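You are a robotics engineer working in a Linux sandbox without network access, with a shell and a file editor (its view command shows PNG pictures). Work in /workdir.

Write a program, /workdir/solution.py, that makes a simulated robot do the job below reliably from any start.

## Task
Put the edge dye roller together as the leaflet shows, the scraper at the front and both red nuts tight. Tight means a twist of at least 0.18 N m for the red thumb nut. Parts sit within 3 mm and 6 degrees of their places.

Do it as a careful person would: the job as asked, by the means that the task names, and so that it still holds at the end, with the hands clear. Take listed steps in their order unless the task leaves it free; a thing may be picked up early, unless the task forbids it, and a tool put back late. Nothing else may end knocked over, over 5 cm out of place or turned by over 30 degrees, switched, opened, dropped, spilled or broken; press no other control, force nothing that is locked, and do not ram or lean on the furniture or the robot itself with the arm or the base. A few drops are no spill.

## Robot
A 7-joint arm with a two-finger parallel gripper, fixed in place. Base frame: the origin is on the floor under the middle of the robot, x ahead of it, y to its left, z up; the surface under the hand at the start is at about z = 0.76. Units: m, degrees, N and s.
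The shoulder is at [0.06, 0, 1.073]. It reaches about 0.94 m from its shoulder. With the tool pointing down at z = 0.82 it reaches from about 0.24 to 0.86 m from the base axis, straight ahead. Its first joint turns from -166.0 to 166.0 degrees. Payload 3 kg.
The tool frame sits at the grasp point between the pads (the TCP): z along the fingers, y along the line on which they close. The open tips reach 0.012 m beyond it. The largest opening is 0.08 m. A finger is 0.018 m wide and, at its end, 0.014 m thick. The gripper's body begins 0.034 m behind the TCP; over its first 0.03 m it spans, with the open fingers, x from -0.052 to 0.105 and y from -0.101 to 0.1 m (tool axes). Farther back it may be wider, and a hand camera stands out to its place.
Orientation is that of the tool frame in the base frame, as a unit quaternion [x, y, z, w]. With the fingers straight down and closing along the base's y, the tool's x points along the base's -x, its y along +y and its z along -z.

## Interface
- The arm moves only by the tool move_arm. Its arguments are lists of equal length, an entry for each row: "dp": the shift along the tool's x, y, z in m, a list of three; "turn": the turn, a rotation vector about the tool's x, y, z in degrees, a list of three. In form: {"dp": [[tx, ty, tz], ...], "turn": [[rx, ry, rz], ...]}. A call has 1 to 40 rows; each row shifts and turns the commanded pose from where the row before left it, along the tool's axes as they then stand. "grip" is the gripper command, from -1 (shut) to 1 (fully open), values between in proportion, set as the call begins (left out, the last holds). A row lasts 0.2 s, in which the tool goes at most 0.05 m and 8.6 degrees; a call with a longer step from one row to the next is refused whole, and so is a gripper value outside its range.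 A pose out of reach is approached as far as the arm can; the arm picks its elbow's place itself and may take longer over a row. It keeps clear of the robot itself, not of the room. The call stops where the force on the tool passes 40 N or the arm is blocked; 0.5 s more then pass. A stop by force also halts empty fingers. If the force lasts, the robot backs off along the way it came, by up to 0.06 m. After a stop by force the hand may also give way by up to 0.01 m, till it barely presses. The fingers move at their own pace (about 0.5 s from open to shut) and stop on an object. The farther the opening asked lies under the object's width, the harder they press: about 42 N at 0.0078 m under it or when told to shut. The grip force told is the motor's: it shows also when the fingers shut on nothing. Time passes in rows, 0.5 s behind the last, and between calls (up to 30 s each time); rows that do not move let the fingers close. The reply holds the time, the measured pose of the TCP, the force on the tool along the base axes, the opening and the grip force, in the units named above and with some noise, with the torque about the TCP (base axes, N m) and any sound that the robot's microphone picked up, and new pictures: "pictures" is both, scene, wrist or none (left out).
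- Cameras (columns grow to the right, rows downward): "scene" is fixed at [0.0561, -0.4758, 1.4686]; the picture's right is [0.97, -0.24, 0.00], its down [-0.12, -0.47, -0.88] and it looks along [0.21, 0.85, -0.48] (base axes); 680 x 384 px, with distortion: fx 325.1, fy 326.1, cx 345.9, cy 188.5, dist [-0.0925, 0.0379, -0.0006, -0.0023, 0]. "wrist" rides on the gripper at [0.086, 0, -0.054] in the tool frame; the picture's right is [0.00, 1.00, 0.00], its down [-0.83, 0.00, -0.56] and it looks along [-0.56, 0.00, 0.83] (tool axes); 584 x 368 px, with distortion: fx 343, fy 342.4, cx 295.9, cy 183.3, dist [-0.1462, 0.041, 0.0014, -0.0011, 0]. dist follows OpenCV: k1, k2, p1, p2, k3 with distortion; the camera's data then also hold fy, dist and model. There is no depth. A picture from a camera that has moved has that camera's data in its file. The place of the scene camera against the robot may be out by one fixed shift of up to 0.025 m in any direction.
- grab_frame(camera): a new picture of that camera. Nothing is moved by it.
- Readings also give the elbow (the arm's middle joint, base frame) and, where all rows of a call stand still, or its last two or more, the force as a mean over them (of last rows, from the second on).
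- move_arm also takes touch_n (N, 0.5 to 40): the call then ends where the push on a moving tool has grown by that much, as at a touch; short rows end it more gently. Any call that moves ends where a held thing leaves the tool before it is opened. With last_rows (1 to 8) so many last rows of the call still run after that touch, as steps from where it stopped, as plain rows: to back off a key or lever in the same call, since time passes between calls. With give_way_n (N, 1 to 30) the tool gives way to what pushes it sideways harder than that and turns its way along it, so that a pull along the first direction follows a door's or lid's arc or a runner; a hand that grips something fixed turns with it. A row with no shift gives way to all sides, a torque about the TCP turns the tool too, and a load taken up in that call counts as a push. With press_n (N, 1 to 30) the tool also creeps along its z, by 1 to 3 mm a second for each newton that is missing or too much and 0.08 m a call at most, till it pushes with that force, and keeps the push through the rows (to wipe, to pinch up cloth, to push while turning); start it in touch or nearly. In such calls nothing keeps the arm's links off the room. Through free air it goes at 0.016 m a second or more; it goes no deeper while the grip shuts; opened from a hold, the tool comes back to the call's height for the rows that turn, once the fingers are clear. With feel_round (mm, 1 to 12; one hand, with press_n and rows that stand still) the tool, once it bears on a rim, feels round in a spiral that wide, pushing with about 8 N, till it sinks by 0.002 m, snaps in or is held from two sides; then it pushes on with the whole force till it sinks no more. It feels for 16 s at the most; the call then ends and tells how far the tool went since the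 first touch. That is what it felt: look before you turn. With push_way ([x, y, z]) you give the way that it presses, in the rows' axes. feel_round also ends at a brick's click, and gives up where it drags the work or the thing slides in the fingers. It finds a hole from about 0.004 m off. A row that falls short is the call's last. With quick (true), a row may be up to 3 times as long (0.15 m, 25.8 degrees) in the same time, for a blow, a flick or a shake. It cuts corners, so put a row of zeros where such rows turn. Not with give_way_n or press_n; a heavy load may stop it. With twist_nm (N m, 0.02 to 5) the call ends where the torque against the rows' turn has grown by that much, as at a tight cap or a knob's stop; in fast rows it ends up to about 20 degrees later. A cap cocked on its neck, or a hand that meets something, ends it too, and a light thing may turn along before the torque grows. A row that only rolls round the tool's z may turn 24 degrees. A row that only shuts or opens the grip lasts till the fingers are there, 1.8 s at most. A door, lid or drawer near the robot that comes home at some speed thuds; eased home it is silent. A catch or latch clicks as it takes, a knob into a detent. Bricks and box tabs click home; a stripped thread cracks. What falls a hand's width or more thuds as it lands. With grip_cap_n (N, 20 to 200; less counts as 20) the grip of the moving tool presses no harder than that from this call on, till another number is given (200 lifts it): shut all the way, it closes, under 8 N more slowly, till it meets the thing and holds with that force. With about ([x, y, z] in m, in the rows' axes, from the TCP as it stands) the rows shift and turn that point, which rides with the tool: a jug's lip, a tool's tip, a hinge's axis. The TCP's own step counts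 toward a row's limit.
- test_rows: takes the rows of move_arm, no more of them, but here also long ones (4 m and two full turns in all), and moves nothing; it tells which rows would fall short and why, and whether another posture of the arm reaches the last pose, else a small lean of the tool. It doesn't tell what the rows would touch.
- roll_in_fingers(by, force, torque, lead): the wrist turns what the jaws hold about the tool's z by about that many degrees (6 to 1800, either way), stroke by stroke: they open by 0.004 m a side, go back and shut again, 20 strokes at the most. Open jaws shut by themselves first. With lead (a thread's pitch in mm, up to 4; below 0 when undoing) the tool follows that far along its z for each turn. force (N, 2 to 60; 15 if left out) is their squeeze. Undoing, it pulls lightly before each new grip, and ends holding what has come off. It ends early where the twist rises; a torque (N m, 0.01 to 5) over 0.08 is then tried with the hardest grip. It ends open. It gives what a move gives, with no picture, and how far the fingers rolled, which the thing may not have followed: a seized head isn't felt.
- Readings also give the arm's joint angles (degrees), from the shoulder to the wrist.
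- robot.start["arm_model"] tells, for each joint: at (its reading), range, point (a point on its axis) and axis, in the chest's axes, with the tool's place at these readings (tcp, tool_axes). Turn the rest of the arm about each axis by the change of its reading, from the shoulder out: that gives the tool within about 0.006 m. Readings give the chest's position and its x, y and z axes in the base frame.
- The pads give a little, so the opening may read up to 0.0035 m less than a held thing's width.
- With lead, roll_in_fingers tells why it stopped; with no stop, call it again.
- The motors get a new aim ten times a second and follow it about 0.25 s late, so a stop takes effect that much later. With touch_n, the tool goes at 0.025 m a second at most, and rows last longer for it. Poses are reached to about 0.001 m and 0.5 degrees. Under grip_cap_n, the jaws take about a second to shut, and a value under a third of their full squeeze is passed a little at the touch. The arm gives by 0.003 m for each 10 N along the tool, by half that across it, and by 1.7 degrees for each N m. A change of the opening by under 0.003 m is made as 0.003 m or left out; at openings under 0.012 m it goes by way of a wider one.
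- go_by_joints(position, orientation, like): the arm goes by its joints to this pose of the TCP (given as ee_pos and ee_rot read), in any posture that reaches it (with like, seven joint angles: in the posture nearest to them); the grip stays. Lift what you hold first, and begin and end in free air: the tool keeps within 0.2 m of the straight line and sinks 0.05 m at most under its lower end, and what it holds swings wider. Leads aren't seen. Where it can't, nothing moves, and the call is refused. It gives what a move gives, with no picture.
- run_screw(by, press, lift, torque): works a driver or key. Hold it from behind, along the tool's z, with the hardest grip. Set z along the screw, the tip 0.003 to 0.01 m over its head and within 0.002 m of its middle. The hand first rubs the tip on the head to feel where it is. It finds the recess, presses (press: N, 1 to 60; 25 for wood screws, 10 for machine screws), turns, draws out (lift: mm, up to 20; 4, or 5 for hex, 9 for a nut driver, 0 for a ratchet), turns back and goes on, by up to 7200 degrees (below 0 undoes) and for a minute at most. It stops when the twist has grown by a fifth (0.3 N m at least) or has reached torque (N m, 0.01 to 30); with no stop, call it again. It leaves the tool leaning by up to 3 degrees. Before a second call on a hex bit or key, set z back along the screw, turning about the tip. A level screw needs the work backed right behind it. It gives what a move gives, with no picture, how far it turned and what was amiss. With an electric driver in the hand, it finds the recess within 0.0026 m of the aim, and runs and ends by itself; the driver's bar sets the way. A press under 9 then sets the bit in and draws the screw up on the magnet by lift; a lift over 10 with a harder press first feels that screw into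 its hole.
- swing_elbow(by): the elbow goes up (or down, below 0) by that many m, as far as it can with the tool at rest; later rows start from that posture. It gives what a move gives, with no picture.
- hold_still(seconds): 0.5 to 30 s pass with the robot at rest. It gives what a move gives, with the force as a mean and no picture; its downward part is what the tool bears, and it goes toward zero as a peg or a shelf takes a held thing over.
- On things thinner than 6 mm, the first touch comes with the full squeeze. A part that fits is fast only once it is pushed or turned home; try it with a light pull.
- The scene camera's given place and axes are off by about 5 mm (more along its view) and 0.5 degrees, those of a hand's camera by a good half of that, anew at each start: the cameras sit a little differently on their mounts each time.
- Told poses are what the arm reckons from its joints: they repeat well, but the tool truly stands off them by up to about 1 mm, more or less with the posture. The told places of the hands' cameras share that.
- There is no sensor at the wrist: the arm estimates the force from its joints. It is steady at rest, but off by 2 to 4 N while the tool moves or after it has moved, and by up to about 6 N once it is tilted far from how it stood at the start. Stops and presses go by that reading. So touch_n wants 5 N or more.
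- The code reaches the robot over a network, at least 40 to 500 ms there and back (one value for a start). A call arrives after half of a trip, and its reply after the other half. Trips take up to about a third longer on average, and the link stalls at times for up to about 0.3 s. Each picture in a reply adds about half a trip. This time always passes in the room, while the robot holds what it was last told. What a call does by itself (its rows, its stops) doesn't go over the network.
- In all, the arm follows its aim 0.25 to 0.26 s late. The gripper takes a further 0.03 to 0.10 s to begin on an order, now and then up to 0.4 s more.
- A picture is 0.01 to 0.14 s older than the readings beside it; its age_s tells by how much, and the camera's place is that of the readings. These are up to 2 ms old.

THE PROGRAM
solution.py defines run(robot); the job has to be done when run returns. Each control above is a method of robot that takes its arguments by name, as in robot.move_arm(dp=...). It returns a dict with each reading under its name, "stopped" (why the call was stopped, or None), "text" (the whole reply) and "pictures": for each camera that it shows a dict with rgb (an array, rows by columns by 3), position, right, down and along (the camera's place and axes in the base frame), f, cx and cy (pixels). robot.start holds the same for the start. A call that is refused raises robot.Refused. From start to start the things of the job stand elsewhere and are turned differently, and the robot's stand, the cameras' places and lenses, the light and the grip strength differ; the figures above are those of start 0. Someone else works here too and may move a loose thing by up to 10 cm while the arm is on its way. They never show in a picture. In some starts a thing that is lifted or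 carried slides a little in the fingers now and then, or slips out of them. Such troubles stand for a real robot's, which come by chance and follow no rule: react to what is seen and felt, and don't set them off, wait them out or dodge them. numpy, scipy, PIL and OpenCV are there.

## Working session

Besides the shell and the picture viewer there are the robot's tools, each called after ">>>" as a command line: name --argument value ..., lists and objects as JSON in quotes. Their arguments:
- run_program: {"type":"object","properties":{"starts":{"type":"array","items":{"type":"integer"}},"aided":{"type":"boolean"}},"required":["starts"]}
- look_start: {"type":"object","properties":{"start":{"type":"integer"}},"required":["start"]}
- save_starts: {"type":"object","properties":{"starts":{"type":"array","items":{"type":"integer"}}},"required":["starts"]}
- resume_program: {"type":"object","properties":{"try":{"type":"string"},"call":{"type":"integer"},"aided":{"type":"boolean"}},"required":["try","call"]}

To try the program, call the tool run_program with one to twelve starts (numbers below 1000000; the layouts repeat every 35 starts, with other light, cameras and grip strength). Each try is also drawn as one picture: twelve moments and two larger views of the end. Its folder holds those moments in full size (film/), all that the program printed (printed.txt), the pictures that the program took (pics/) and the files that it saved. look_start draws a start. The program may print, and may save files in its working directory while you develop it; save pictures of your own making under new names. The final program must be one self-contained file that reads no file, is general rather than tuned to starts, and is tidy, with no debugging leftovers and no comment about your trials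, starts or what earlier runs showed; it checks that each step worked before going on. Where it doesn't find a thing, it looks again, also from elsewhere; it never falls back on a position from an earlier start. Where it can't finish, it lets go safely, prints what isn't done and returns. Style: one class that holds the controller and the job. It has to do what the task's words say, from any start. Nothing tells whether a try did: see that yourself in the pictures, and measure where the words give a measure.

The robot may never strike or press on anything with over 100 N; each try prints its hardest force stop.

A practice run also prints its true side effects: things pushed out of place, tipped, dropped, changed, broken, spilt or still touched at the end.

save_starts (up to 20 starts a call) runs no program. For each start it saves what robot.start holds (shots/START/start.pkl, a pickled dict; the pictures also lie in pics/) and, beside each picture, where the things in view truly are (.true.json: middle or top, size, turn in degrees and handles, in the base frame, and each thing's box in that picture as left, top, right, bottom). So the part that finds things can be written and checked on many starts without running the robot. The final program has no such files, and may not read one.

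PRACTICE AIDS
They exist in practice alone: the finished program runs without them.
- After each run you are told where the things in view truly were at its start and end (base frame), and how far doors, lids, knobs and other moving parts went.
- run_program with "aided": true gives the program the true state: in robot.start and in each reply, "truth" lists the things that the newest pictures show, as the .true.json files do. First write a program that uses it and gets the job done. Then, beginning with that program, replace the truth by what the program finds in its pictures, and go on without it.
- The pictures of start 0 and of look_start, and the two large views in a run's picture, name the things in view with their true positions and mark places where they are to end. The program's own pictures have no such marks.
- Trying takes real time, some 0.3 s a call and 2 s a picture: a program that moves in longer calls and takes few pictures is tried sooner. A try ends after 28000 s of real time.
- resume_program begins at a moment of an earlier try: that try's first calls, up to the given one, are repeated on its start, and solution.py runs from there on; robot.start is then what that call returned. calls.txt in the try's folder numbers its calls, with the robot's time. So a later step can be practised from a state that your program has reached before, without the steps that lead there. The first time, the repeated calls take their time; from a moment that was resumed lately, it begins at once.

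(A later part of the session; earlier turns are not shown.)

```bash
cd /workdir; cat src/c_vision.py src/d_search.py
```

```text
# ---------------------------------------------------------------- pictures

def make_view(picture, hand=()):
    """A picture freed of its lens distortion, with its camera's pose and the hand that shows in it."""
    rows, columns = picture["rgb"].shape[:2]
    focus, margin = picture["f"], np.array([40, 24])
    centre = np.array([picture["cx"], picture["cy"]])
    lens = np.array([[focus, 0, centre[0]], [0, picture.get("fy", focus), centre[1]], [0, 0, 1]])
    plain = np.array([[focus, 0, centre[0] + margin[0]], [0, focus, centre[1] + margin[1]], [0, 0, 1]])
    size = (int(columns + 2 * margin[0]), int(rows + 2 * margin[1]))
    u, v = cv2.initUndistortRectifyMap(lens, np.array(picture.get("dist", np.zeros(5)), float), None,
                                       plain, size, cv2.CV_32FC1)
    rgb = cv2.remap(picture["rgb"].astype(np.float32), u, v, cv2.INTER_CUBIC, borderMode=cv2.BORDER_REPLICATE)
    rgb = np.clip(rgb, 0, 255)
    told = shift(*1000 * np.asarray(picture["position"]))
    told[:3, :3] = Rotation.from_matrix(np.c_[picture["right"], picture["down"], picture["along"]]).as_matrix()
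    valid = (u > 3) & (u < columns - 4) & (v > 3) & (v < rows - 4)
    return Record(rgb=rgb, tone=cv2.GaussianBlur(16 * np.sqrt(rgb + 8), (0, 0), 0.6), focus=focus,
                  valid=valid.astype(np.float32), centre=centre + margin, told=told, pose=told, hand=hand)


def project(view, points):
    local = (points - view.pose[:3, 3]) @ view.pose[:3, :3]
    return view.centre + view.focus * local[..., :2] / np.maximum(local[..., 2:], 1.0)


def sample(image, pixels):
    """The image at pixels of any array shape; zero outside it."""
    flat = np.clip(pixels.reshape(-1, 2), -9, 9999).astype(np.float32)
    padded = np.vstack([flat, np.zeros((1024 - len(flat) % 1024, 2), np.float32)]).reshape(-1, 1024, 2)
    values = cv2.remap(image, padded, None, cv2.INTER_LINEAR)
    return values.reshape(-1, *image.shape[2:])[:len(flat)].reshape(*pixels.shape[:-1], *image.shape[2:])


def in_sight(view, points, bodies):
    """Which of the points lie in the picture with no body and no finger before them."""
    seen = sample(view.valid, project(view, points)) > 0.99
    eye = view.pose[:3, 3]
    for body, grow in [(b, -0.25) for b in bodies] + [(b, 1.0) for b in view.hand]:
        back = inverse(body.pose)
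        local, local_eye = place(back, points), place(back, eye)
        ray, to_middle = local_eye - local, body.form.middle - local
        share = np.clip((to_middle * ray).sum(1) / (ray * ray).sum(1), 0, 1)
        near = seen & (np.linalg.norm(to_middle - share[:, None] * ray, axis=1) < body.form.radius + 2)
        if near.any():
            seen[near] = ~blocked(body.form.solids, local[near], local_eye, grow)
    return seen


def visible_edges(view, body, others):
    points, ways, facing = outline(body.form, place(inverse(body.pose), view.pose[:3, 3]))
    world = place(body.pose, points)
    across = np.linalg.norm(np.cross(unit(world - view.pose[:3, 3]), ways @ body.pose[:3, :3].T), axis=1)
    seen = in_sight(view, world, [body, *others]) & (across > 0.25)
    return points[seen], ways[seen], facing[seen] == 2


def match_edges(view, body, others, reach):
    """For each visible edge point, the steps in the picture within so many pixels across that edge."""
    points, ways, crease = visible_edges(view, body, others)
    pixels = project(view, place(body.pose, points))
    along = unit(project(view, place(body.pose, points + 0.5 * ways)) - pixels)
    normals = along[:, ::-1] * (-1, 1)
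    steps = np.arange(-reach - 1.5, reach + 1.6, 0.5)
    grid = pixels[:, None] + steps[:, None] * normals[:, None]
    lanes = [sample(view.tone, grid + side * along[:, None]) for side in (-1.2, 0, 1.2)]
    profile = sum(lanes) / 3
    slope = np.linalg.norm(profile[:, 2:] - profile[:, :-2], axis=2)
    askew = np.linalg.norm(lanes[2] - lanes[0], axis=2)[:, 2:-2] / 2.4
    before, peak, after = slope[:, :-2], slope[:, 1:-1], slope[:, 2:]
    where = steps[2:-2] + 0.25 * (before - after) / np.minimum(before - 2 * peak + after, -1e-6)
    strength = np.clip(peak - 1.5 * askew - 2.0, 0, None) * ((peak >= before) & (peak > after))
    best = np.argsort(-strength, axis=1)[:, :5]
    strength = np.take_along_axis(strength, best, 1)
    hue_step = np.take_along_axis(np.log((profile[:, 4:] + 1) / (profile[:, :-4] + 1)).std(2), best, 1) * crease[:, None]
    weights = strength / (strength + 8) * np.exp(-np.square(hue_step / 0.08))
    return Record(view=view, body=body, points=points, normals=normals, weights=weights, worth=1 - 0.5 * crease,
                  lines=(pixels * normals).sum(1)[:, None] + np.take_along_axis(where, best, 1))


def edge_errors(match, blur):
    """How far each edge point is from its likely step, the trust in that, and the pull of a shift on it."""
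    view = match.view
    world = place(match.body.pose, match.points)
    pixels = project(view, world)
    gaps = match.lines - (pixels * match.normals).sum(1)[:, None]
    odds = match.weights * np.exp(-0.5 * np.minimum((gaps / blur) ** 2, 60))
    total = odds.sum(1) + 1e-12
    depth = (world - view.pose[:3, 3]) @ view.pose[:3, 2]
    pull = np.c_[view.focus * match.normals, -((pixels - view.centre) * match.normals).sum(1)]
    return (odds * gaps).sum(1) / total, total / (total + 0.2), pull / depth[:, None] @ view.pose[:3, :3].T, world


def prior(pose, sigmas, axes=np.eye(3)):
    """A belief that a body is near a pose: three shifts and three turns along the given axes."""
    both = np.kron(np.eye(2), axes[:3, :3])
    return pose, both @ np.diag(1 / np.square(sigmas)) @ both.T


def fit(beliefs, views, others=(), reaches=(6, 3, 2), mount=None):
    """Move the bodies, and the camera on its mount if one is given, till their edges lie on the pictures'."""
    bodies = [body for body, _ in beliefs]
    size = 6 * len(bodies) + 6
    for reach in reaches:
        matches = [(k, match_edges(view, body, [b for b in [*bodies, *others] if b is not body], reach))
                   for view in views for k, body in enumerate(bodies)]
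        for blur in np.geomspace(0.6 * reach, max(0.22 * reach, 0.5), 5):
            normal, right = np.zeros((size, size)), np.zeros(size)
            for k, match in matches:
                error, trust, pull, world = edge_errors(match, blur)
                rows = np.zeros((len(error), size))
                lever = np.radians(np.cross(world - match.body.pose[:3, 3], pull))
                rows[:, 6 * k:6 * k + 6] = np.c_[pull, lever]
                if mount is not None:
                    camera, axes = match.view.pose, match.view.told[:3, :3]
                    rows[:, -6:] = -np.c_[pull @ axes, np.radians(np.cross(world - camera[:3, 3], pull)) @ axes]
                weighted = rows.T * trust / (1.0 + blur * blur)
                normal += weighted @ rows
                right += weighted @ error
            blocks = [(belief, body.pose) for body, belief in beliefs]
            blocks.append((prior(np.eye(4), (3, 3, 3, 0.4, 0.4, 0.4)), np.eye(4) if mount is None else mount))
            for k, ((expected, firmness), pose) in enumerate(blocks):
                normal[6 * k:6 * k + 6, 6 * k:6 * k + 6] += firmness
                right[6 * k:6 * k + 6] += firmness @ offset(pose, expected)
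            step = np.linalg.solve(normal, right).reshape(-1, 6)
            for body, change in zip(bodies, step):
                body.pose = nudged(body.pose, change)
            if mount is not None:
                mount = nudged(mount, step[-1])
                for view in views:
                    view.pose = view.told @ mount
    return mount


def edge_share(body, views, others=(), blur=0.8):
    """How well the pictures bear out the body's visible edges, from 0 to 1, and how many of these there are."""
    matches = [match_edges(view, body, others, 2) for view in views]
    count = sum(match.worth.sum() for match in matches) + 5
    return sum(edge_errors(match, blur)[1] @ match.worth for match in matches) / count, count


def best_fit(form, starts, sigmas, views, others, axes=np.eye(3), reaches=(8, 5, 3, 2, 2)):
    """Fit a shape from each start, given as a pose and a handicap: the best result's edge share and pose."""
    trials = []
    for pose, handicap in starts:
        body = Record(form=form, pose=pose)
        fit([(body, prior(pose, sigmas, axes))], views, others, reaches)
        share, count = edge_share(body, views, others)
        trials.append(((share - handicap - CHANCE) * count, share, body.pose))
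    return max(trials, key=lambda trial: trial[0])[1:]


def hues(rgb):
    red, green, blue = np.moveaxis(rgb + 4, -1, 0)
    return np.log(np.stack([red / green, blue / green, (red + green + blue) / 765], -1))


def wood_colour(view, base):
    """The colour of the board in this picture, against which all others are judged."""
    spots = place(base, [(x, y, 0) for x in range(-300, 301, 6) for y in range(-128, 70, 6)])
    colours = hues(sample(view.rgb, project(view, spots[in_sight(view, spots, [])])))
    colours = colours[likeness(colours - USUAL_WOOD, WOOD) > 0.5]
    return np.median(colours, 0) if len(colours) > 40 else USUAL_WOOD


def likeness(colours, ranges):
    low, high = np.transpose(ranges)
    inside = np.minimum(colours - low, high - colours) / (0.05, 0.05, 0.2)
    return np.clip(0.5 + inside, 0, 1).prod(-1).astype(np.float32)


def colour_map(view, ranges):
    return likeness(hues(cv2.GaussianBlur(view.rgb, (0, 0), 0.8)) - view.wood, ranges) * view.valid


def grain_map(view):
    """The direction of the picture's edges as a doubled angle, spread over a few pixels."""
    du, dv = (cv2.Sobel(view.tone, cv2.CV_32F, *order, scale=0.25) for order in ((1, 0), (0, 1)))
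    uu, vv, uv = (du * du).sum(2), (dv * dv).sum(2), (du * dv).sum(2)
    grain = np.dstack([vv - uu, -2 * uv]) / (uu + vv + 300)[..., None]
    return cv2.GaussianBlur(grain * view.valid[..., None], (0, 0), 1.8)


def thinned(points, count):
    return points[np.random.default_rng(0).permutation(len(points))[:count]]


def lying_poses(form, rest, spots):
    """The poses of a part put down on the spots: on the board, on the bench, or leaning from one to the other."""
    poses = np.tile(rest, (len(spots), 1, 1))
    poses[:, :2, 3] += spots
    skin_points = place(rest, form.skin)
    foot = skin_points[skin_points[:, 2] < 2]
    beyond = abs(spots - BOARD[:2]) - BOARD[3:5]
    for k, side in product((0, 1), SIDES):
        out, over = side * np.eye(3)[k], beyond[:, k]
        here = (beyond.argmax(1) == k) & (side * (spots[:, k] - BOARD[k]) > 0) & (over > 0)
        leaning = here & (over < (-foot @ out).max()) & ((foot @ out).max() > 15)
        poses[here & ~leaning, 2, 3] += BENCH_TOP
        for gap in np.unique(over[leaning]):
            tilt = np.degrees(np.arcsin(-BENCH_TOP / (gap + (foot @ out).max())))
            rows = leaning & (over == gap)
            poses[rows] = spin_about(out * (side * BOARD[k] + BOARD[3 + k]), np.cross(Z, out), tilt) @ poses[rows]
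    return poses


def over_views(views, poses, point, others, score):
    """The geometric mean of a score over those views in which each pose is in sight, less where these are few."""
    total, count = np.ones(len(poses)), np.zeros(len(poses))
    for k, view in enumerate(views):
        seen = in_sight(view, place_all(poses, point[None])[:, 0], others)
        if seen.any():
            total[seen] *= np.maximum(score(k, view, poses[seen]), 0.01)
            count[seen] += 1
    return total ** (1 / np.maximum(count, 1)) * (count + 0.2) / (count + 0.5) * (count > 0)


def scorers(kind, views, others):
    """Two ways to score poses of a kind of part: by its colour, and by its outline as well."""
    form = kind.form
    colours = [colour_map(view, kind.colour) for view in views]
    grains = [grain_map(view) for view in views]
    ring = np.array([(np.cos(a), np.sin(a)) for a in np.arange(0, 6.28, np.pi / 6)])

    def by_colour(poses, inside=thinned(kind.coloured, 24)):
        return over_views(views, poses, form.middle, others,
                          lambda k, view, some: sample(colours[k], project(view, place_all(some, inside))).mean(1))

    def by_outline(poses):
        eyes = [place(inverse(poses[0]), poses[0, :3, 3] + 1e3 * Z + 400 * way) for way in (X, Y, -X, -Y)]
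        edges, ways, _ = outline(form, np.mean(eyes, 0) + 1)
        faces = np.vstack([form.faces, np.tile(poses[0, 2, :3], (len(edges) - len(form.faces), 2, 1))])
        picked = thinned(np.arange(len(edges)), 160)
        picked = picked[~np.all([blocked(form.solids, edges[picked], eye, -0.25) for eye in eyes], 0)][:80]
        edges, ways, faces = edges[picked], ways[picked], faces[picked]

        def score(k, view, some):
            toward = np.einsum("nji,nj->ni", some[:, :3, :3], view.pose[:3, 3] - some[:, :3, 3]) - form.middle
            facing = (np.einsum("mfi,ni->nmf", faces, toward) > 0).any(2)
            pixels = project(view, place_all(some, edges))
            u, v = unit(project(view, place_all(some, edges + ways)) - pixels).transpose(2, 0, 1)
            match = dot(sample(grains[k], pixels), np.dstack([u * u - v * v, 2 * u * v]))
            around = np.take_along_axis(pixels, (pixels @ ring.T).argmax(1)[..., None], 1) + 5 * ring
            return dot(match, facing) / (facing.sum(1) + 1) * (1 - sample(colours[k], around).mean(1))

        return over_views(views, poses, form.middle, others, score)

    return by_colour, by_outline


def likeliest(form, batches, by_colour, by_outline, count, per_place):
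    """The best poses out of batches that each share one orientation, none too like a better one."""
    found = []
    for poses in batches:
        tint = by_colour(poses)
        good = np.argsort(-tint)[:max(60, 40000 // per_place ** 4)]
        poses, tint = poses[good[tint[good] > 0.25]], tint[good[tint[good] > 0.25]]
        if len(poses):
            score = tint * by_outline(poses)
            found += [(score[i], poses[i]) for i in np.argsort(-score)[:max(2, 600 // per_place ** 2)]]
    best = []
    for score, pose in sorted(found, key=lambda entry: -entry[0]):
        if len(best) == count or score < max(0.015, 0.35 * best[0][0] if best else 0):
            break
        rivals = [other for _, other in best if np.linalg.norm(place(pose, form.middle) - place(other, form.middle)) < 20]
        if len(rivals) < per_place and all(np.linalg.norm(offset(pose, other)[3:]) > 80 / per_place for other in rivals):
            best.append((score, pose))
    return [pose for _, pose in best]


def lying_guesses(kind, rest, period, views, board, spots):
    """The likeliest poses of a part that rests in one way somewhere on the spots."""
    by_colour, by_outline = scorers(kind, views, [])
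    spots = spots[by_colour(board @ lying_poses(kind.form, rest, spots)) > 0.08]
    batches = (board @ lying_poses(kind.form, spin(Z, yaw) @ rest, spots) for yaw in np.arange(0, period, 7.5))
    return likeliest(kind.form, batches, by_colour, by_outline, 6, 2) if len(spots) else []


def tumbled_guesses(kind, views, board, spots, others):
    """The likeliest poses of a part that may lie in any way, on anything, where its colour shows most."""
    by_colour, by_outline = scorers(kind, views, others)
    middle = kind.form.middle
    points = place(board, [(x, y, z) for x, y in spots[::2] for z in range(-6, 100, 4)])
    poses = np.tile(shift(*-middle), (len(points), 1, 1))
    poses[:, :3, 3] += points
    ball = middle + Rotation.random(24, 0).apply(np.resize(thinned(kind.coloured, 24), (24, 3)) - middle)
    tint = by_colour(poses, ball)
    turns = [spin(vector, 1) @ shift(*-middle) for vector in
             Rotation.random(max(300, 2400 // len(kind.twins)), 0).as_rotvec(degrees=True)]
    for _ in range(3):
        gap = np.linalg.norm(points - points[tint.argmax()], axis=1)
        near = points[np.argsort(-tint * (gap < 30))[:200]]
        if tint.max() > 0.12:
            moves = np.tile(np.eye(4), (len(near), 1, 1))
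            moves[:, :3, 3] = near
            yield likeliest(kind.form, (moves @ turn for turn in turns), by_colour, by_outline, 12, 6)
        tint = tint * (gap > 1.3 * kind.form.radius + 10)


def quality(kind, pose, views, others):
    """How well the pictures bear out a part at this pose, by edges and by colour."""
    inside = place(pose, thinned(kind.coloured, 60))
    colours = [hues(sample(view.rgb, project(view, inside[in_sight(view, inside, others)]))) - view.wood for view in views]
    tints = likeness(np.vstack(colours), kind.colour)
    share = edge_share(Record(form=kind.form, pose=pose), views, others, 1.1)[0]
    return share * min(1.0, 1.5 * tints.sum() / (len(tints) + 3))


def rough_base(view, bench):
    """Where a green slab lies in the middle of a long wooden board, facing the robot: (score, pose)."""
    green, wood = colour_map(view, GREEN), colour_map(view, WOOD)
    spots = np.array(list(product(np.arange(-1000, 1000, 8.0), np.arange(-1000, 1000, 8.0), [bench + 20])))
    spots = spots[(abs(np.hypot(*spots[:, :2].T) - 650) < 350) & (sample(green, project(view, spots)) > 0.5)]
    slab = np.array([(x, y, 8) for x in (-64, -32, 0, 32, 64) for y in (-44, -15, 15, 44)])
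    rim = np.array([(x * s, y, -11) for s in SIDES for x in (92, 140, 190, 240, 285) for y in (-115, -70, -20, 30, 58)])
    rim = np.vstack([rim, [(x, y, -11) for x in (-50, 0, 50) for y in (-115, -85)]])
    best = (0.0, None)
    for yaw in range(0, 360, 5):
        turn = spin(Z, yaw)
        here = spots[spots @ turn[:3, 1] > 0]
        if len(here):
            score = sample(green, project(view, here[:, None] + place(turn, slab))).mean(1) ** 2
            score *= sample(wood, project(view, here[:, None] + place(turn, rim))).mean(1)
            if score.max() > best[0]:
                best = (score.max(), shift(*here[score.argmax()] - 11 * Z) @ turn)
    return best
```

```bash
cd /workdir; cat src/e_robot.py src/f_find.py
```

```text
# ---------------------------------------------------------------- the controller and the job

class Mishap(Exception):
    """A step did not go as planned."""


class DyeRollerJob:
    """Finds the kit on its board and puts it together in the leaflet's order."""

    def __init__(self, robot):
        self.robot = robot
        self.read(robot.start)
        model = robot.start["arm_model"]
        joints = 1000 * (np.array(model["point"]) + robot.start.get("chest position", CHEST))
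        tip = 1000 * (np.array(model["tcp"]) + robot.start.get("chest position", CHEST))
        self.shoulder = joints[1]
        self.upper_arm, self.forearm = (np.linalg.norm(joints[3] - joints[k]) for k in (1, 5))
        self.forearm_dip = angle_between(joints[5] - joints[3], np.array(model["axis"][4]))
        self.hand_length = (tip - joints[5]) @ model["axis"][6]
        self.wrist_offset = np.linalg.norm(np.cross(tip - joints[5], model["axis"][6]))
        self.roll_range = model["range"][6]
        self.camera_on_tool = inverse(self.tool) @ make_view(robot.start["pictures"]["wrist"]).told
        self.camera_samples = 1
        self.mount = np.eye(4)
        self.board = None
        self.base = None
        self.fixtures = []
        self.parts = []
        self.held = None
        self.shunned = []

    # ------------------------------------------------------------ moving

    def read(self, reply):
        self.reply = reply
        self.tool = shift(*1000 * np.array(reply["ee_pos"]))
        self.tool[:3, :3] = Rotation.from_quat(reply["ee_rot"]).as_matrix()
        self.width = 1000 * reply["gripper_width"]
        self.force = np.array(reply["wrist_force"])
        return reply["stopped"]

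    def posture(self, tool):
        """Spare reach in mm, the last joint's angle, and how far the wrist's joints are from their limits."""
        down = tool[..., :3, 2]
        link = flange = tool[..., :3, 3] - self.hand_length * down - self.shoulder
        for _ in range(4):
            out = unit(link - dot(link, down)[..., None] * down)
            wrist = flange - self.wrist_offset * out
            span = np.linalg.norm(wrist, axis=-1)
            bend = np.arccos(np.minimum(1, (self.forearm ** 2 + span ** 2 - self.upper_arm ** 2) / (2 * self.forearm * span)))
            dip, side = bend[..., None] + np.radians(self.forearm_dip), unit(np.cross(Z, wrist))
            link = unit(np.cos(dip) * wrist + np.sin(dip) * np.cross(side, wrist))
        low, high = self.roll_range
        middle = (low + high) / 2
        roll = middle + wrap(np.degrees(np.arctan2(dot(out, tool[..., :3, 1]), -dot(out, tool[..., :3, 0]))) - middle)
        pitch, swivel = angle_between(link, down), angle_between(np.cross(out, down), side)
        free = np.min([roll - low, high - roll, pitch - 5, 170 - pitch, 135 - swivel, (span - 300) / 3], 0)
        return self.upper_arm + self.forearm - span, roll, free

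    def reaches(self, tool, spare=2.5, free=10):
        posture = self.posture(tool)
        return (posture[0] >= spare) & (posture[2] >= free)

    def drawn_in(self, tool):
        """The pose, brought as much nearer as the arm's length asks."""
        return shift(*1.1 * min(0, self.posture(tool)[0] - 2) * unit((tool[:3, 3] - self.shoulder) * (1, 1, 0))) @ tool

    def glide(self, start, end, step=45.0):
        """Poses along a straight line, rolling the way round that the last joint allows."""
        tilt = swing(start, end[:3, 2])
        twist = turn_of(inverse(spin(tilt, 1) @ start) @ end)[2]
        bearings = [np.degrees(np.arctan2(*(pose[:3, 3] - self.shoulder)[1::-1])) for pose in (start, end)]
        expected = self.posture(end)[1] - self.posture(start)[1] - wrap(bearings[1] - bearings[0])
        twist += 360 * round((expected - twist) / 360)
        way = end[:3, 3] - start[:3, 3]
        count = int(np.ceil(max(np.linalg.norm(way) / step, np.hypot(np.linalg.norm(tilt), twist) / 8.2, 1)))
        return [nudged(start, t * np.r_[way, tilt]) @ spin(Z, t * twist) for t in np.arange(1, count + 1) / count]

    def follow(self, poses, **options):
        """Run the tool through the poses; tell why it stopped, if it did."""
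        before = self.tool
        for first in range(0, len(poses), 40):
            steps = []
            for pose in poses[first:first + 40]:
                steps.append(inverse(before) @ pose)
                before = pose
            stopped = self.read(self.robot.move_arm(dp=[(s[:3, 3] / 1000).tolist() for s in steps],
                                                    turn=[turn_of(s).tolist() for s in steps], **options))
            if stopped:
                log("   stopped:", stopped[:110], self.force)
            if self.held and not self.grips(self.held.grasp):
                raise Mishap(f"the {self.held.kind.name} slipped out of the fingers")
            if stopped:
                return stopped
        return None

    def go(self, target, step=45.0, **options):
        return self.follow(self.glide(self.tool, target, step), **options)

    def settle(self, target, within=0.3, tries=5):
        """Work the tool through its joints' dead band onto the target."""
        for _ in range(tries):
            error = offset(self.tool, target)
            if np.linalg.norm(error[:3]) < within and np.linalg.norm(error[3:]) < 1.2 * within:
                break
            self.follow([nudged(self.tool, 0.7 * error), nudged(self.tool, 0.7 * error)])

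    def set_fingers(self, width, **options):
        width = min(width, 80)
        for _ in range(2):
            self.follow([self.tool], grip=float(width / 40 - 1), **options)
            if width <= 0 or abs(self.width - width) < 3.5:
                break

    def grips(self, grasp):
        return max(grasp.width - 4.5, 0.7) < self.width < grasp.width + 2.5

    def others(self, part):
        return [self.base] + [other for other in self.parts if other is not part]

    def obstacles(self, *but):
        return [body for body in self.fixtures + self.others(None) if all(body is not other for other in but)]

    def room_along(self, poses, width, *but, enough=16.0):
        """The least clearance of the hand, and of what it holds, over the poses."""
        points = hand_skin(width)
        if self.held:
            points = np.vstack([points, place(self.held.in_hand, self.held.form.skin)])
        bodies = self.obstacles(self.held, *but)
        for pose in poses:
            enough = clearance(place(pose, points), bodies, enough)
        return enough

    def route(self, target):
        """A clear way to the target: over the top, if need be with the hand upright or by way of the board's front."""
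        if self.board is None:
            return self.glide(self.tool, target)
        room = self.room_along([target], self.width)
        needed = self.room_along([self.tool], self.width, enough=room) - 2
        free = min(9, self.posture(self.tool)[2], self.posture(target)[2]) - 2
        for detour, height in product(range(3 * (room > 0)), (60, 85, 110, 140, 170, 200) if self.held else (140, 180)):
            level = self.board[2, 3] + height
            up, over = (self.drawn_in(raised(pose, max(0, level - pose[2, 3]))) for pose in (self.tool, target))
            turning = [nudged(pose, np.r_[(detour - 1) * (self.on_board(0, -90, height) - pose[:3, 3]), swing(pose, -Z)])
                       for pose in (up, over) if detour]
            poses = [self.tool]
            for stop in (up, *turning, over, target):
                if np.linalg.norm(offset(poses[-1], stop)) > 0.05 or stop is target:
                    poses += self.glide(poses[-1], stop, 20.0 if self.held else 35.0)
            if self.reaches(np.array(poses[1:]), -1, free).all() and self.room_along(poses, self.width) >= needed:
                return poses[1:]
        return None

    def travel(self, target, poses=None):
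        poses = poses or self.route(target)
        if poses is None:
            raise Mishap("no clear way for the hand")
        stopped = self.follow(poses)
        if stopped or np.linalg.norm(offset(self.tool, target)) > 8:
            raise Mishap(f"the hand did not get there ({stopped})")

    # ------------------------------------------------------------ looking

    def snap(self):
        """A picture from the hand's camera, taken at rest."""
        self.follow([self.tool], pictures="wrist")
        view = make_view(self.reply["pictures"]["wrist"])
        self.camera_samples += 1
        self.camera_on_tool = nudged(self.camera_on_tool,
                                     offset(self.camera_on_tool, inverse(self.tool) @ view.told) / self.camera_samples)
        view.pose = view.told @ self.mount
        view.tool = view.told @ inverse(self.camera_on_tool)
        view.hand = [fingers_at(view.tool, self.width)]
        view.wood = USUAL_WOOD if self.board is None else wood_colour(view, self.board)
        return view

    def look_at(self, target, span, toward=-Z, along=None):
        """A picture of the target from about that far and that direction, its long side along a given line."""
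        outward = unit((target - self.shoulder) * (1, 1, 0))
        roll_now = self.posture(self.tool)[1]
        options = []
        for lean, roll in product((0, 10, 20, 30, 45), range(0, 360, 15)):
            axis = unit(unit(toward) + np.tan(np.radians(lean)) * outward)
            camera = shift(*target - span * axis)
            right = unit(np.cross(axis, outward))
            camera[:3, :3] = np.c_[right, np.cross(axis, right), axis]
            camera = camera @ spin(Z, roll)
            tool = camera @ inverse(self.camera_on_tool)
            spare, roll_then, free = self.posture(tool)
            if spare > 10 and free > 18:
                askew = 0 if along is None else 90 - abs(90 - angle_between(camera[:3, 0], along))
                sideways = abs(tool[2, 1]) * 15
                options.append((lean + 0.6 * angle_between(tool[:3, 2], -Z) + 0.5 * askew + sideways
                                + 0.03 * abs(roll_then - roll_now), tool))
        for _, tool in sorted(options, key=lambda option: option[0])[:30]:
            poses = (self.board is None or self.room_along([tool], self.width) >= 15) and self.route(tool)
            if poses:
                self.travel(tool, poses)
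                return self.snap()
        raise Mishap("no place to look from")

    def on_board(self, x, y, z):
        return place(self.board, (x, y, z))

    def set_board(self, pose):
        self.board = pose
        self.fixtures = [Record(form=form, pose=pose) for form in (HOLDERS, ROOM)]

    def set_base(self, pose):
        """Take a new measure of the base's place, for the seated parts too."""
        self.base = Record(form=BASE, pose=levelled(pose))
        for part in self.parts:
            if part.seat is not None:
                part.pose = self.base.pose @ part.seat

    def find_base(self):
        """Find the base in the first pictures, or else by looking round, and measure it."""
        views = [make_view(picture) for picture in self.robot.start["pictures"].values()]
        for heading in (30, -10, 70, -50, 110, -90, None):
            for view in views:
                view.wood = USUAL_WOOD
            score, rough = max((rough_base(view, BENCH_HEIGHT) for view in views), key=lambda found: found[0])
            if score > 0.3 and self.measure_base(rough):
                return
            if heading is not None:
                self.go(shift(0, 0, max(0, 1120 - self.tool[2, 3])) @ self.tool)
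                self.travel(spin(Z, heading) @ shift(500, 0, 1120) @ spin(Y, 174))
                views = [self.snap(), make_view(self.robot.grab_frame(camera="scene")["pictures"]["scene"])]
        raise Mishap("the base was not found")

    def measure_base(self, rough):
        """Fit the base, and with it the camera's true place on the hand, in pictures from several sides."""
        view = self.look_at(rough[:3, 3], 420, -Z + 0.3 * rough[:3, 1], rough[:3, 0])
        score, rough = rough_base(view, BENCH_HEIGHT)
        if score < 0.3:
            return False
        view.wood = wood_colour(view, rough)
        spots = np.array(list(product(np.arange(-27.0, 28, 3), repeat=2)))
        starts = [(pose, 0) for pose in lying_guesses(BASE_KIND, *resting(BASE), [view], rough, spots)
                  if pose[:3, 1] @ rough[:3, 1] > 0.8]
        if not starts:
            return False
        self.set_base(best_fit(BASE, starts, (6, 6, 4, 0.2, 0.2, 4), [view], [])[1])
        self.set_board(self.base.pose)
        views = [view] + [self.look_at(self.on_board(0, 0, 30), 230, self.board[:3, :3] @ toward)
                          for toward in ((0, 0.8, -1), (0.6, 0.2, -1), (0, 0, -1), (-0.6, 0.2, -1))]
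        for reaches in ((12, 8, 5), (4, 3, 2, 2)):
            belief = prior(levelled(self.base.pose), (6, 6, 4, 0.02, 0.02, 3))
            self.mount = fit([(self.base, belief)], views, (), reaches, self.mount)
        self.set_board(levelled(self.base.pose))
        share = edge_share(self.base, views[1:])[0]
        log("base", self.base.pose[:3, 3], turn_of(self.base.pose), "mount", offset(np.eye(4), self.mount), share)
        if share < 0.4:
            self.board, self.mount = None, np.eye(4)
        return self.board is not None

    def track_base(self, view):
        """Follow the small shifts of the base, with all that sits on it; tell whether the picture shows it."""
        seated, loose = ([part for part in self.parts if (part.seat is None) == free] for free in (False, True))
        whole = joined([BASE] + [part.form for part in seated],
                       [np.zeros(3)] + [place(part.seat, part.form.middle) - part.form.middle for part in seated])
        starts = [(self.base.pose @ shift(x, y), 0.03 * any((x, y))) for x, y in product((0, -2.5, 2.5), repeat=2)]
        share, pose = best_fit(whole, starts, (1.5, 1.5, 0.7, 0.1, 0.1, 0.5), [view], loose, reaches=(4, 3, 2, 2))
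        log("  base", share, offset(self.base.pose, pose))
        if share > 0.35:
            self.set_base(pose)
        return share > 0.35

    def check_base(self):
        """Make sure of the base's place, and look for it on the board if it has been pushed away."""
        axes = self.board[:3, :3]
        if not self.track_base(self.look_at(place(self.base.pose, 30 * Z), 260, axes @ (0, 0.2, -1))):
            views = [self.look_at(self.on_board(70 * side, -20, 0), 330, axes @ (0, 0.15, -1), axes[:, 0]) for side in SIDES]
            starts = [(pose, 0) for pose in lying_guesses(BASE_KIND, *resting(BASE), views, self.board, SPOTS)]
            share, pose = best_fit(BASE, starts + [(self.base.pose, 0)], (6, 6, 2, 0.1, 0.1, 4), views, [])
            log("BASE SOUGHT", share, offset(self.base.pose, pose))
            if share > 0.3:
                self.set_base(pose)

    # ------------------------------------------------------------ finding the parts

    def candidates(self, kind, views, spots, thorough):
        """Groups of poses in which the pictures may show a part of this kind, the likeliest first."""
        others = self.others(None)
        if thorough:
            groups, sigmas = tumbled_guesses(kind, views, self.board, spots, others), (5, 5, 5, 10, 10, 10)
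        else:
            groups = (lying_guesses(kind, *rest, views, self.board, spots) for rest in kind.rests)
            sigmas = (4, 4, 2, 2, 2, 4)
        for poses in groups:
            found = [Record(kind=kind, form=kind.form, pose=pose, seat=None) for pose in poses]
            for body in found:
                fit([(body, prior(body.pose, sigmas))], views, others, (9, 7, 5, 3, 2) if thorough else (5, 3, 2))
                body.quality = quality(kind, body.pose, views, others)
            yield sorted(found, key=lambda body: -body.quality)

    def is_free(self, body):
        """Whether nothing else that is known takes up this part's place."""
        return clearance(place(body.pose, body.form.core), self.obstacles(body)) > -1.5

    def missing(self, kind):
        return len(kind.seats) - sum(part.kind is kind for part in self.parts)

    def pick_out(self, kinds, views, spots, thorough=False):
        """Add those of the missing parts that the pictures show; doubtful ones get a closer look."""
        doubtful = []
        for kind in filter(self.missing, kinds):
            for group in self.candidates(kind, views, spots, thorough):
                for body in group:
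                    if self.missing(kind) and self.is_free(body):
                        if body.quality > SURE:
                            self.parts.append(body)
                        elif body.quality > 0.5 * SURE:
                            doubtful.append(body)
                if not self.missing(kind):
                    break
        for body in sorted(doubtful, key=lambda body: -body.quality)[:4]:
            if self.missing(body.kind) and self.is_free(body) and self.inspect(body):
                self.parts.append(body)
        log("  ", [(part.kind.name[:5], np.round(offset(np.eye(4), inverse(self.board) @ part.pose)).astype(int).tolist(), round(float(part.quality), 2)) for part in self.parts if part.seat is None])

    def survey(self, *kinds):
        """Look the board over, from other places if need be, till all parts of these kinds are known."""
        axes = self.board[:3, :3]
        for y, pitch, span in ((-15, 0.15, 310), (-80, -0.1, 260), (20, 0.6, 260)):
            if any(map(self.missing, kinds)):
                views = [self.look_at(self.on_board(x, y, 0), span, axes @ (lean, pitch, -1), axes[:, 0])
                         for x, lean in ((-270, 0.1), (-150, -0.2), (40, 0), (210, 0))]
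                self.pick_out(KINDS, views, SPOTS)
                self.pick_out(kinds, views, SPOTS, thorough=True)

    def inspect(self, part):
        """Measure a loose part from near by and from two sides, which way round too; tell whether it is there."""
        middle = place(part.pose, part.form.middle)
        outward = unit((middle - self.shoulder) * (1, 1, 0))
        views = [self.look_at(middle, 190, -Z + 0.25 * outward + 0.3 * side * np.cross(Z, outward)) for side in SIDES]
        starts = [(part.pose, 0)] + [(part.pose @ spin_about(part.form.middle, axis, 180), handicap)
                                     for axis, handicap in ((Z, 0.01), (X, 0.04), (Y, 0.04))]
        pose = best_fit(part.form, starts, (4, 4, 3, 5, 5, 5), views, self.others(part))[1]
        pose = best_fit(part.form, [(pose, 0)], (3, 3, 3, 4, 4, 4), views, self.others(part), reaches=(4, 3, 2, 2))[1]
        if part.kind is THUMB_NUT:
            pose = pose @ spin(Z, np.degrees(np.arctan2(-pose[2, 0], pose[2, 1])))
        part.quality = quality(part.kind, pose, views, self.others(part))
        log("inspect", part.kind.name, part.quality, offset(part.pose, pose))
        if part.quality > LIKELY:
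            part.pose = pose
        return part.quality > LIKELY

    def seek(self, part):
        """Look for a lost part round the place where it was last."""
        last = place(inverse(self.board) @ part.pose, part.form.middle) * (1, 1, 0)
        axes, near = self.board[:3, :3], SPOTS[np.linalg.norm(SPOTS - last[:2], axis=1) < 160]
        views = [self.look_at(self.on_board(*last), 300, axes @ (*lean, -1), axes[:, 0])
                 for lean in ((-0.4, 0.1), (0, 0.45), (0.4, 0.1))]
        self.pick_out([part.kind], views, near)
        self.pick_out([part.kind], views, near, thorough=True)
```

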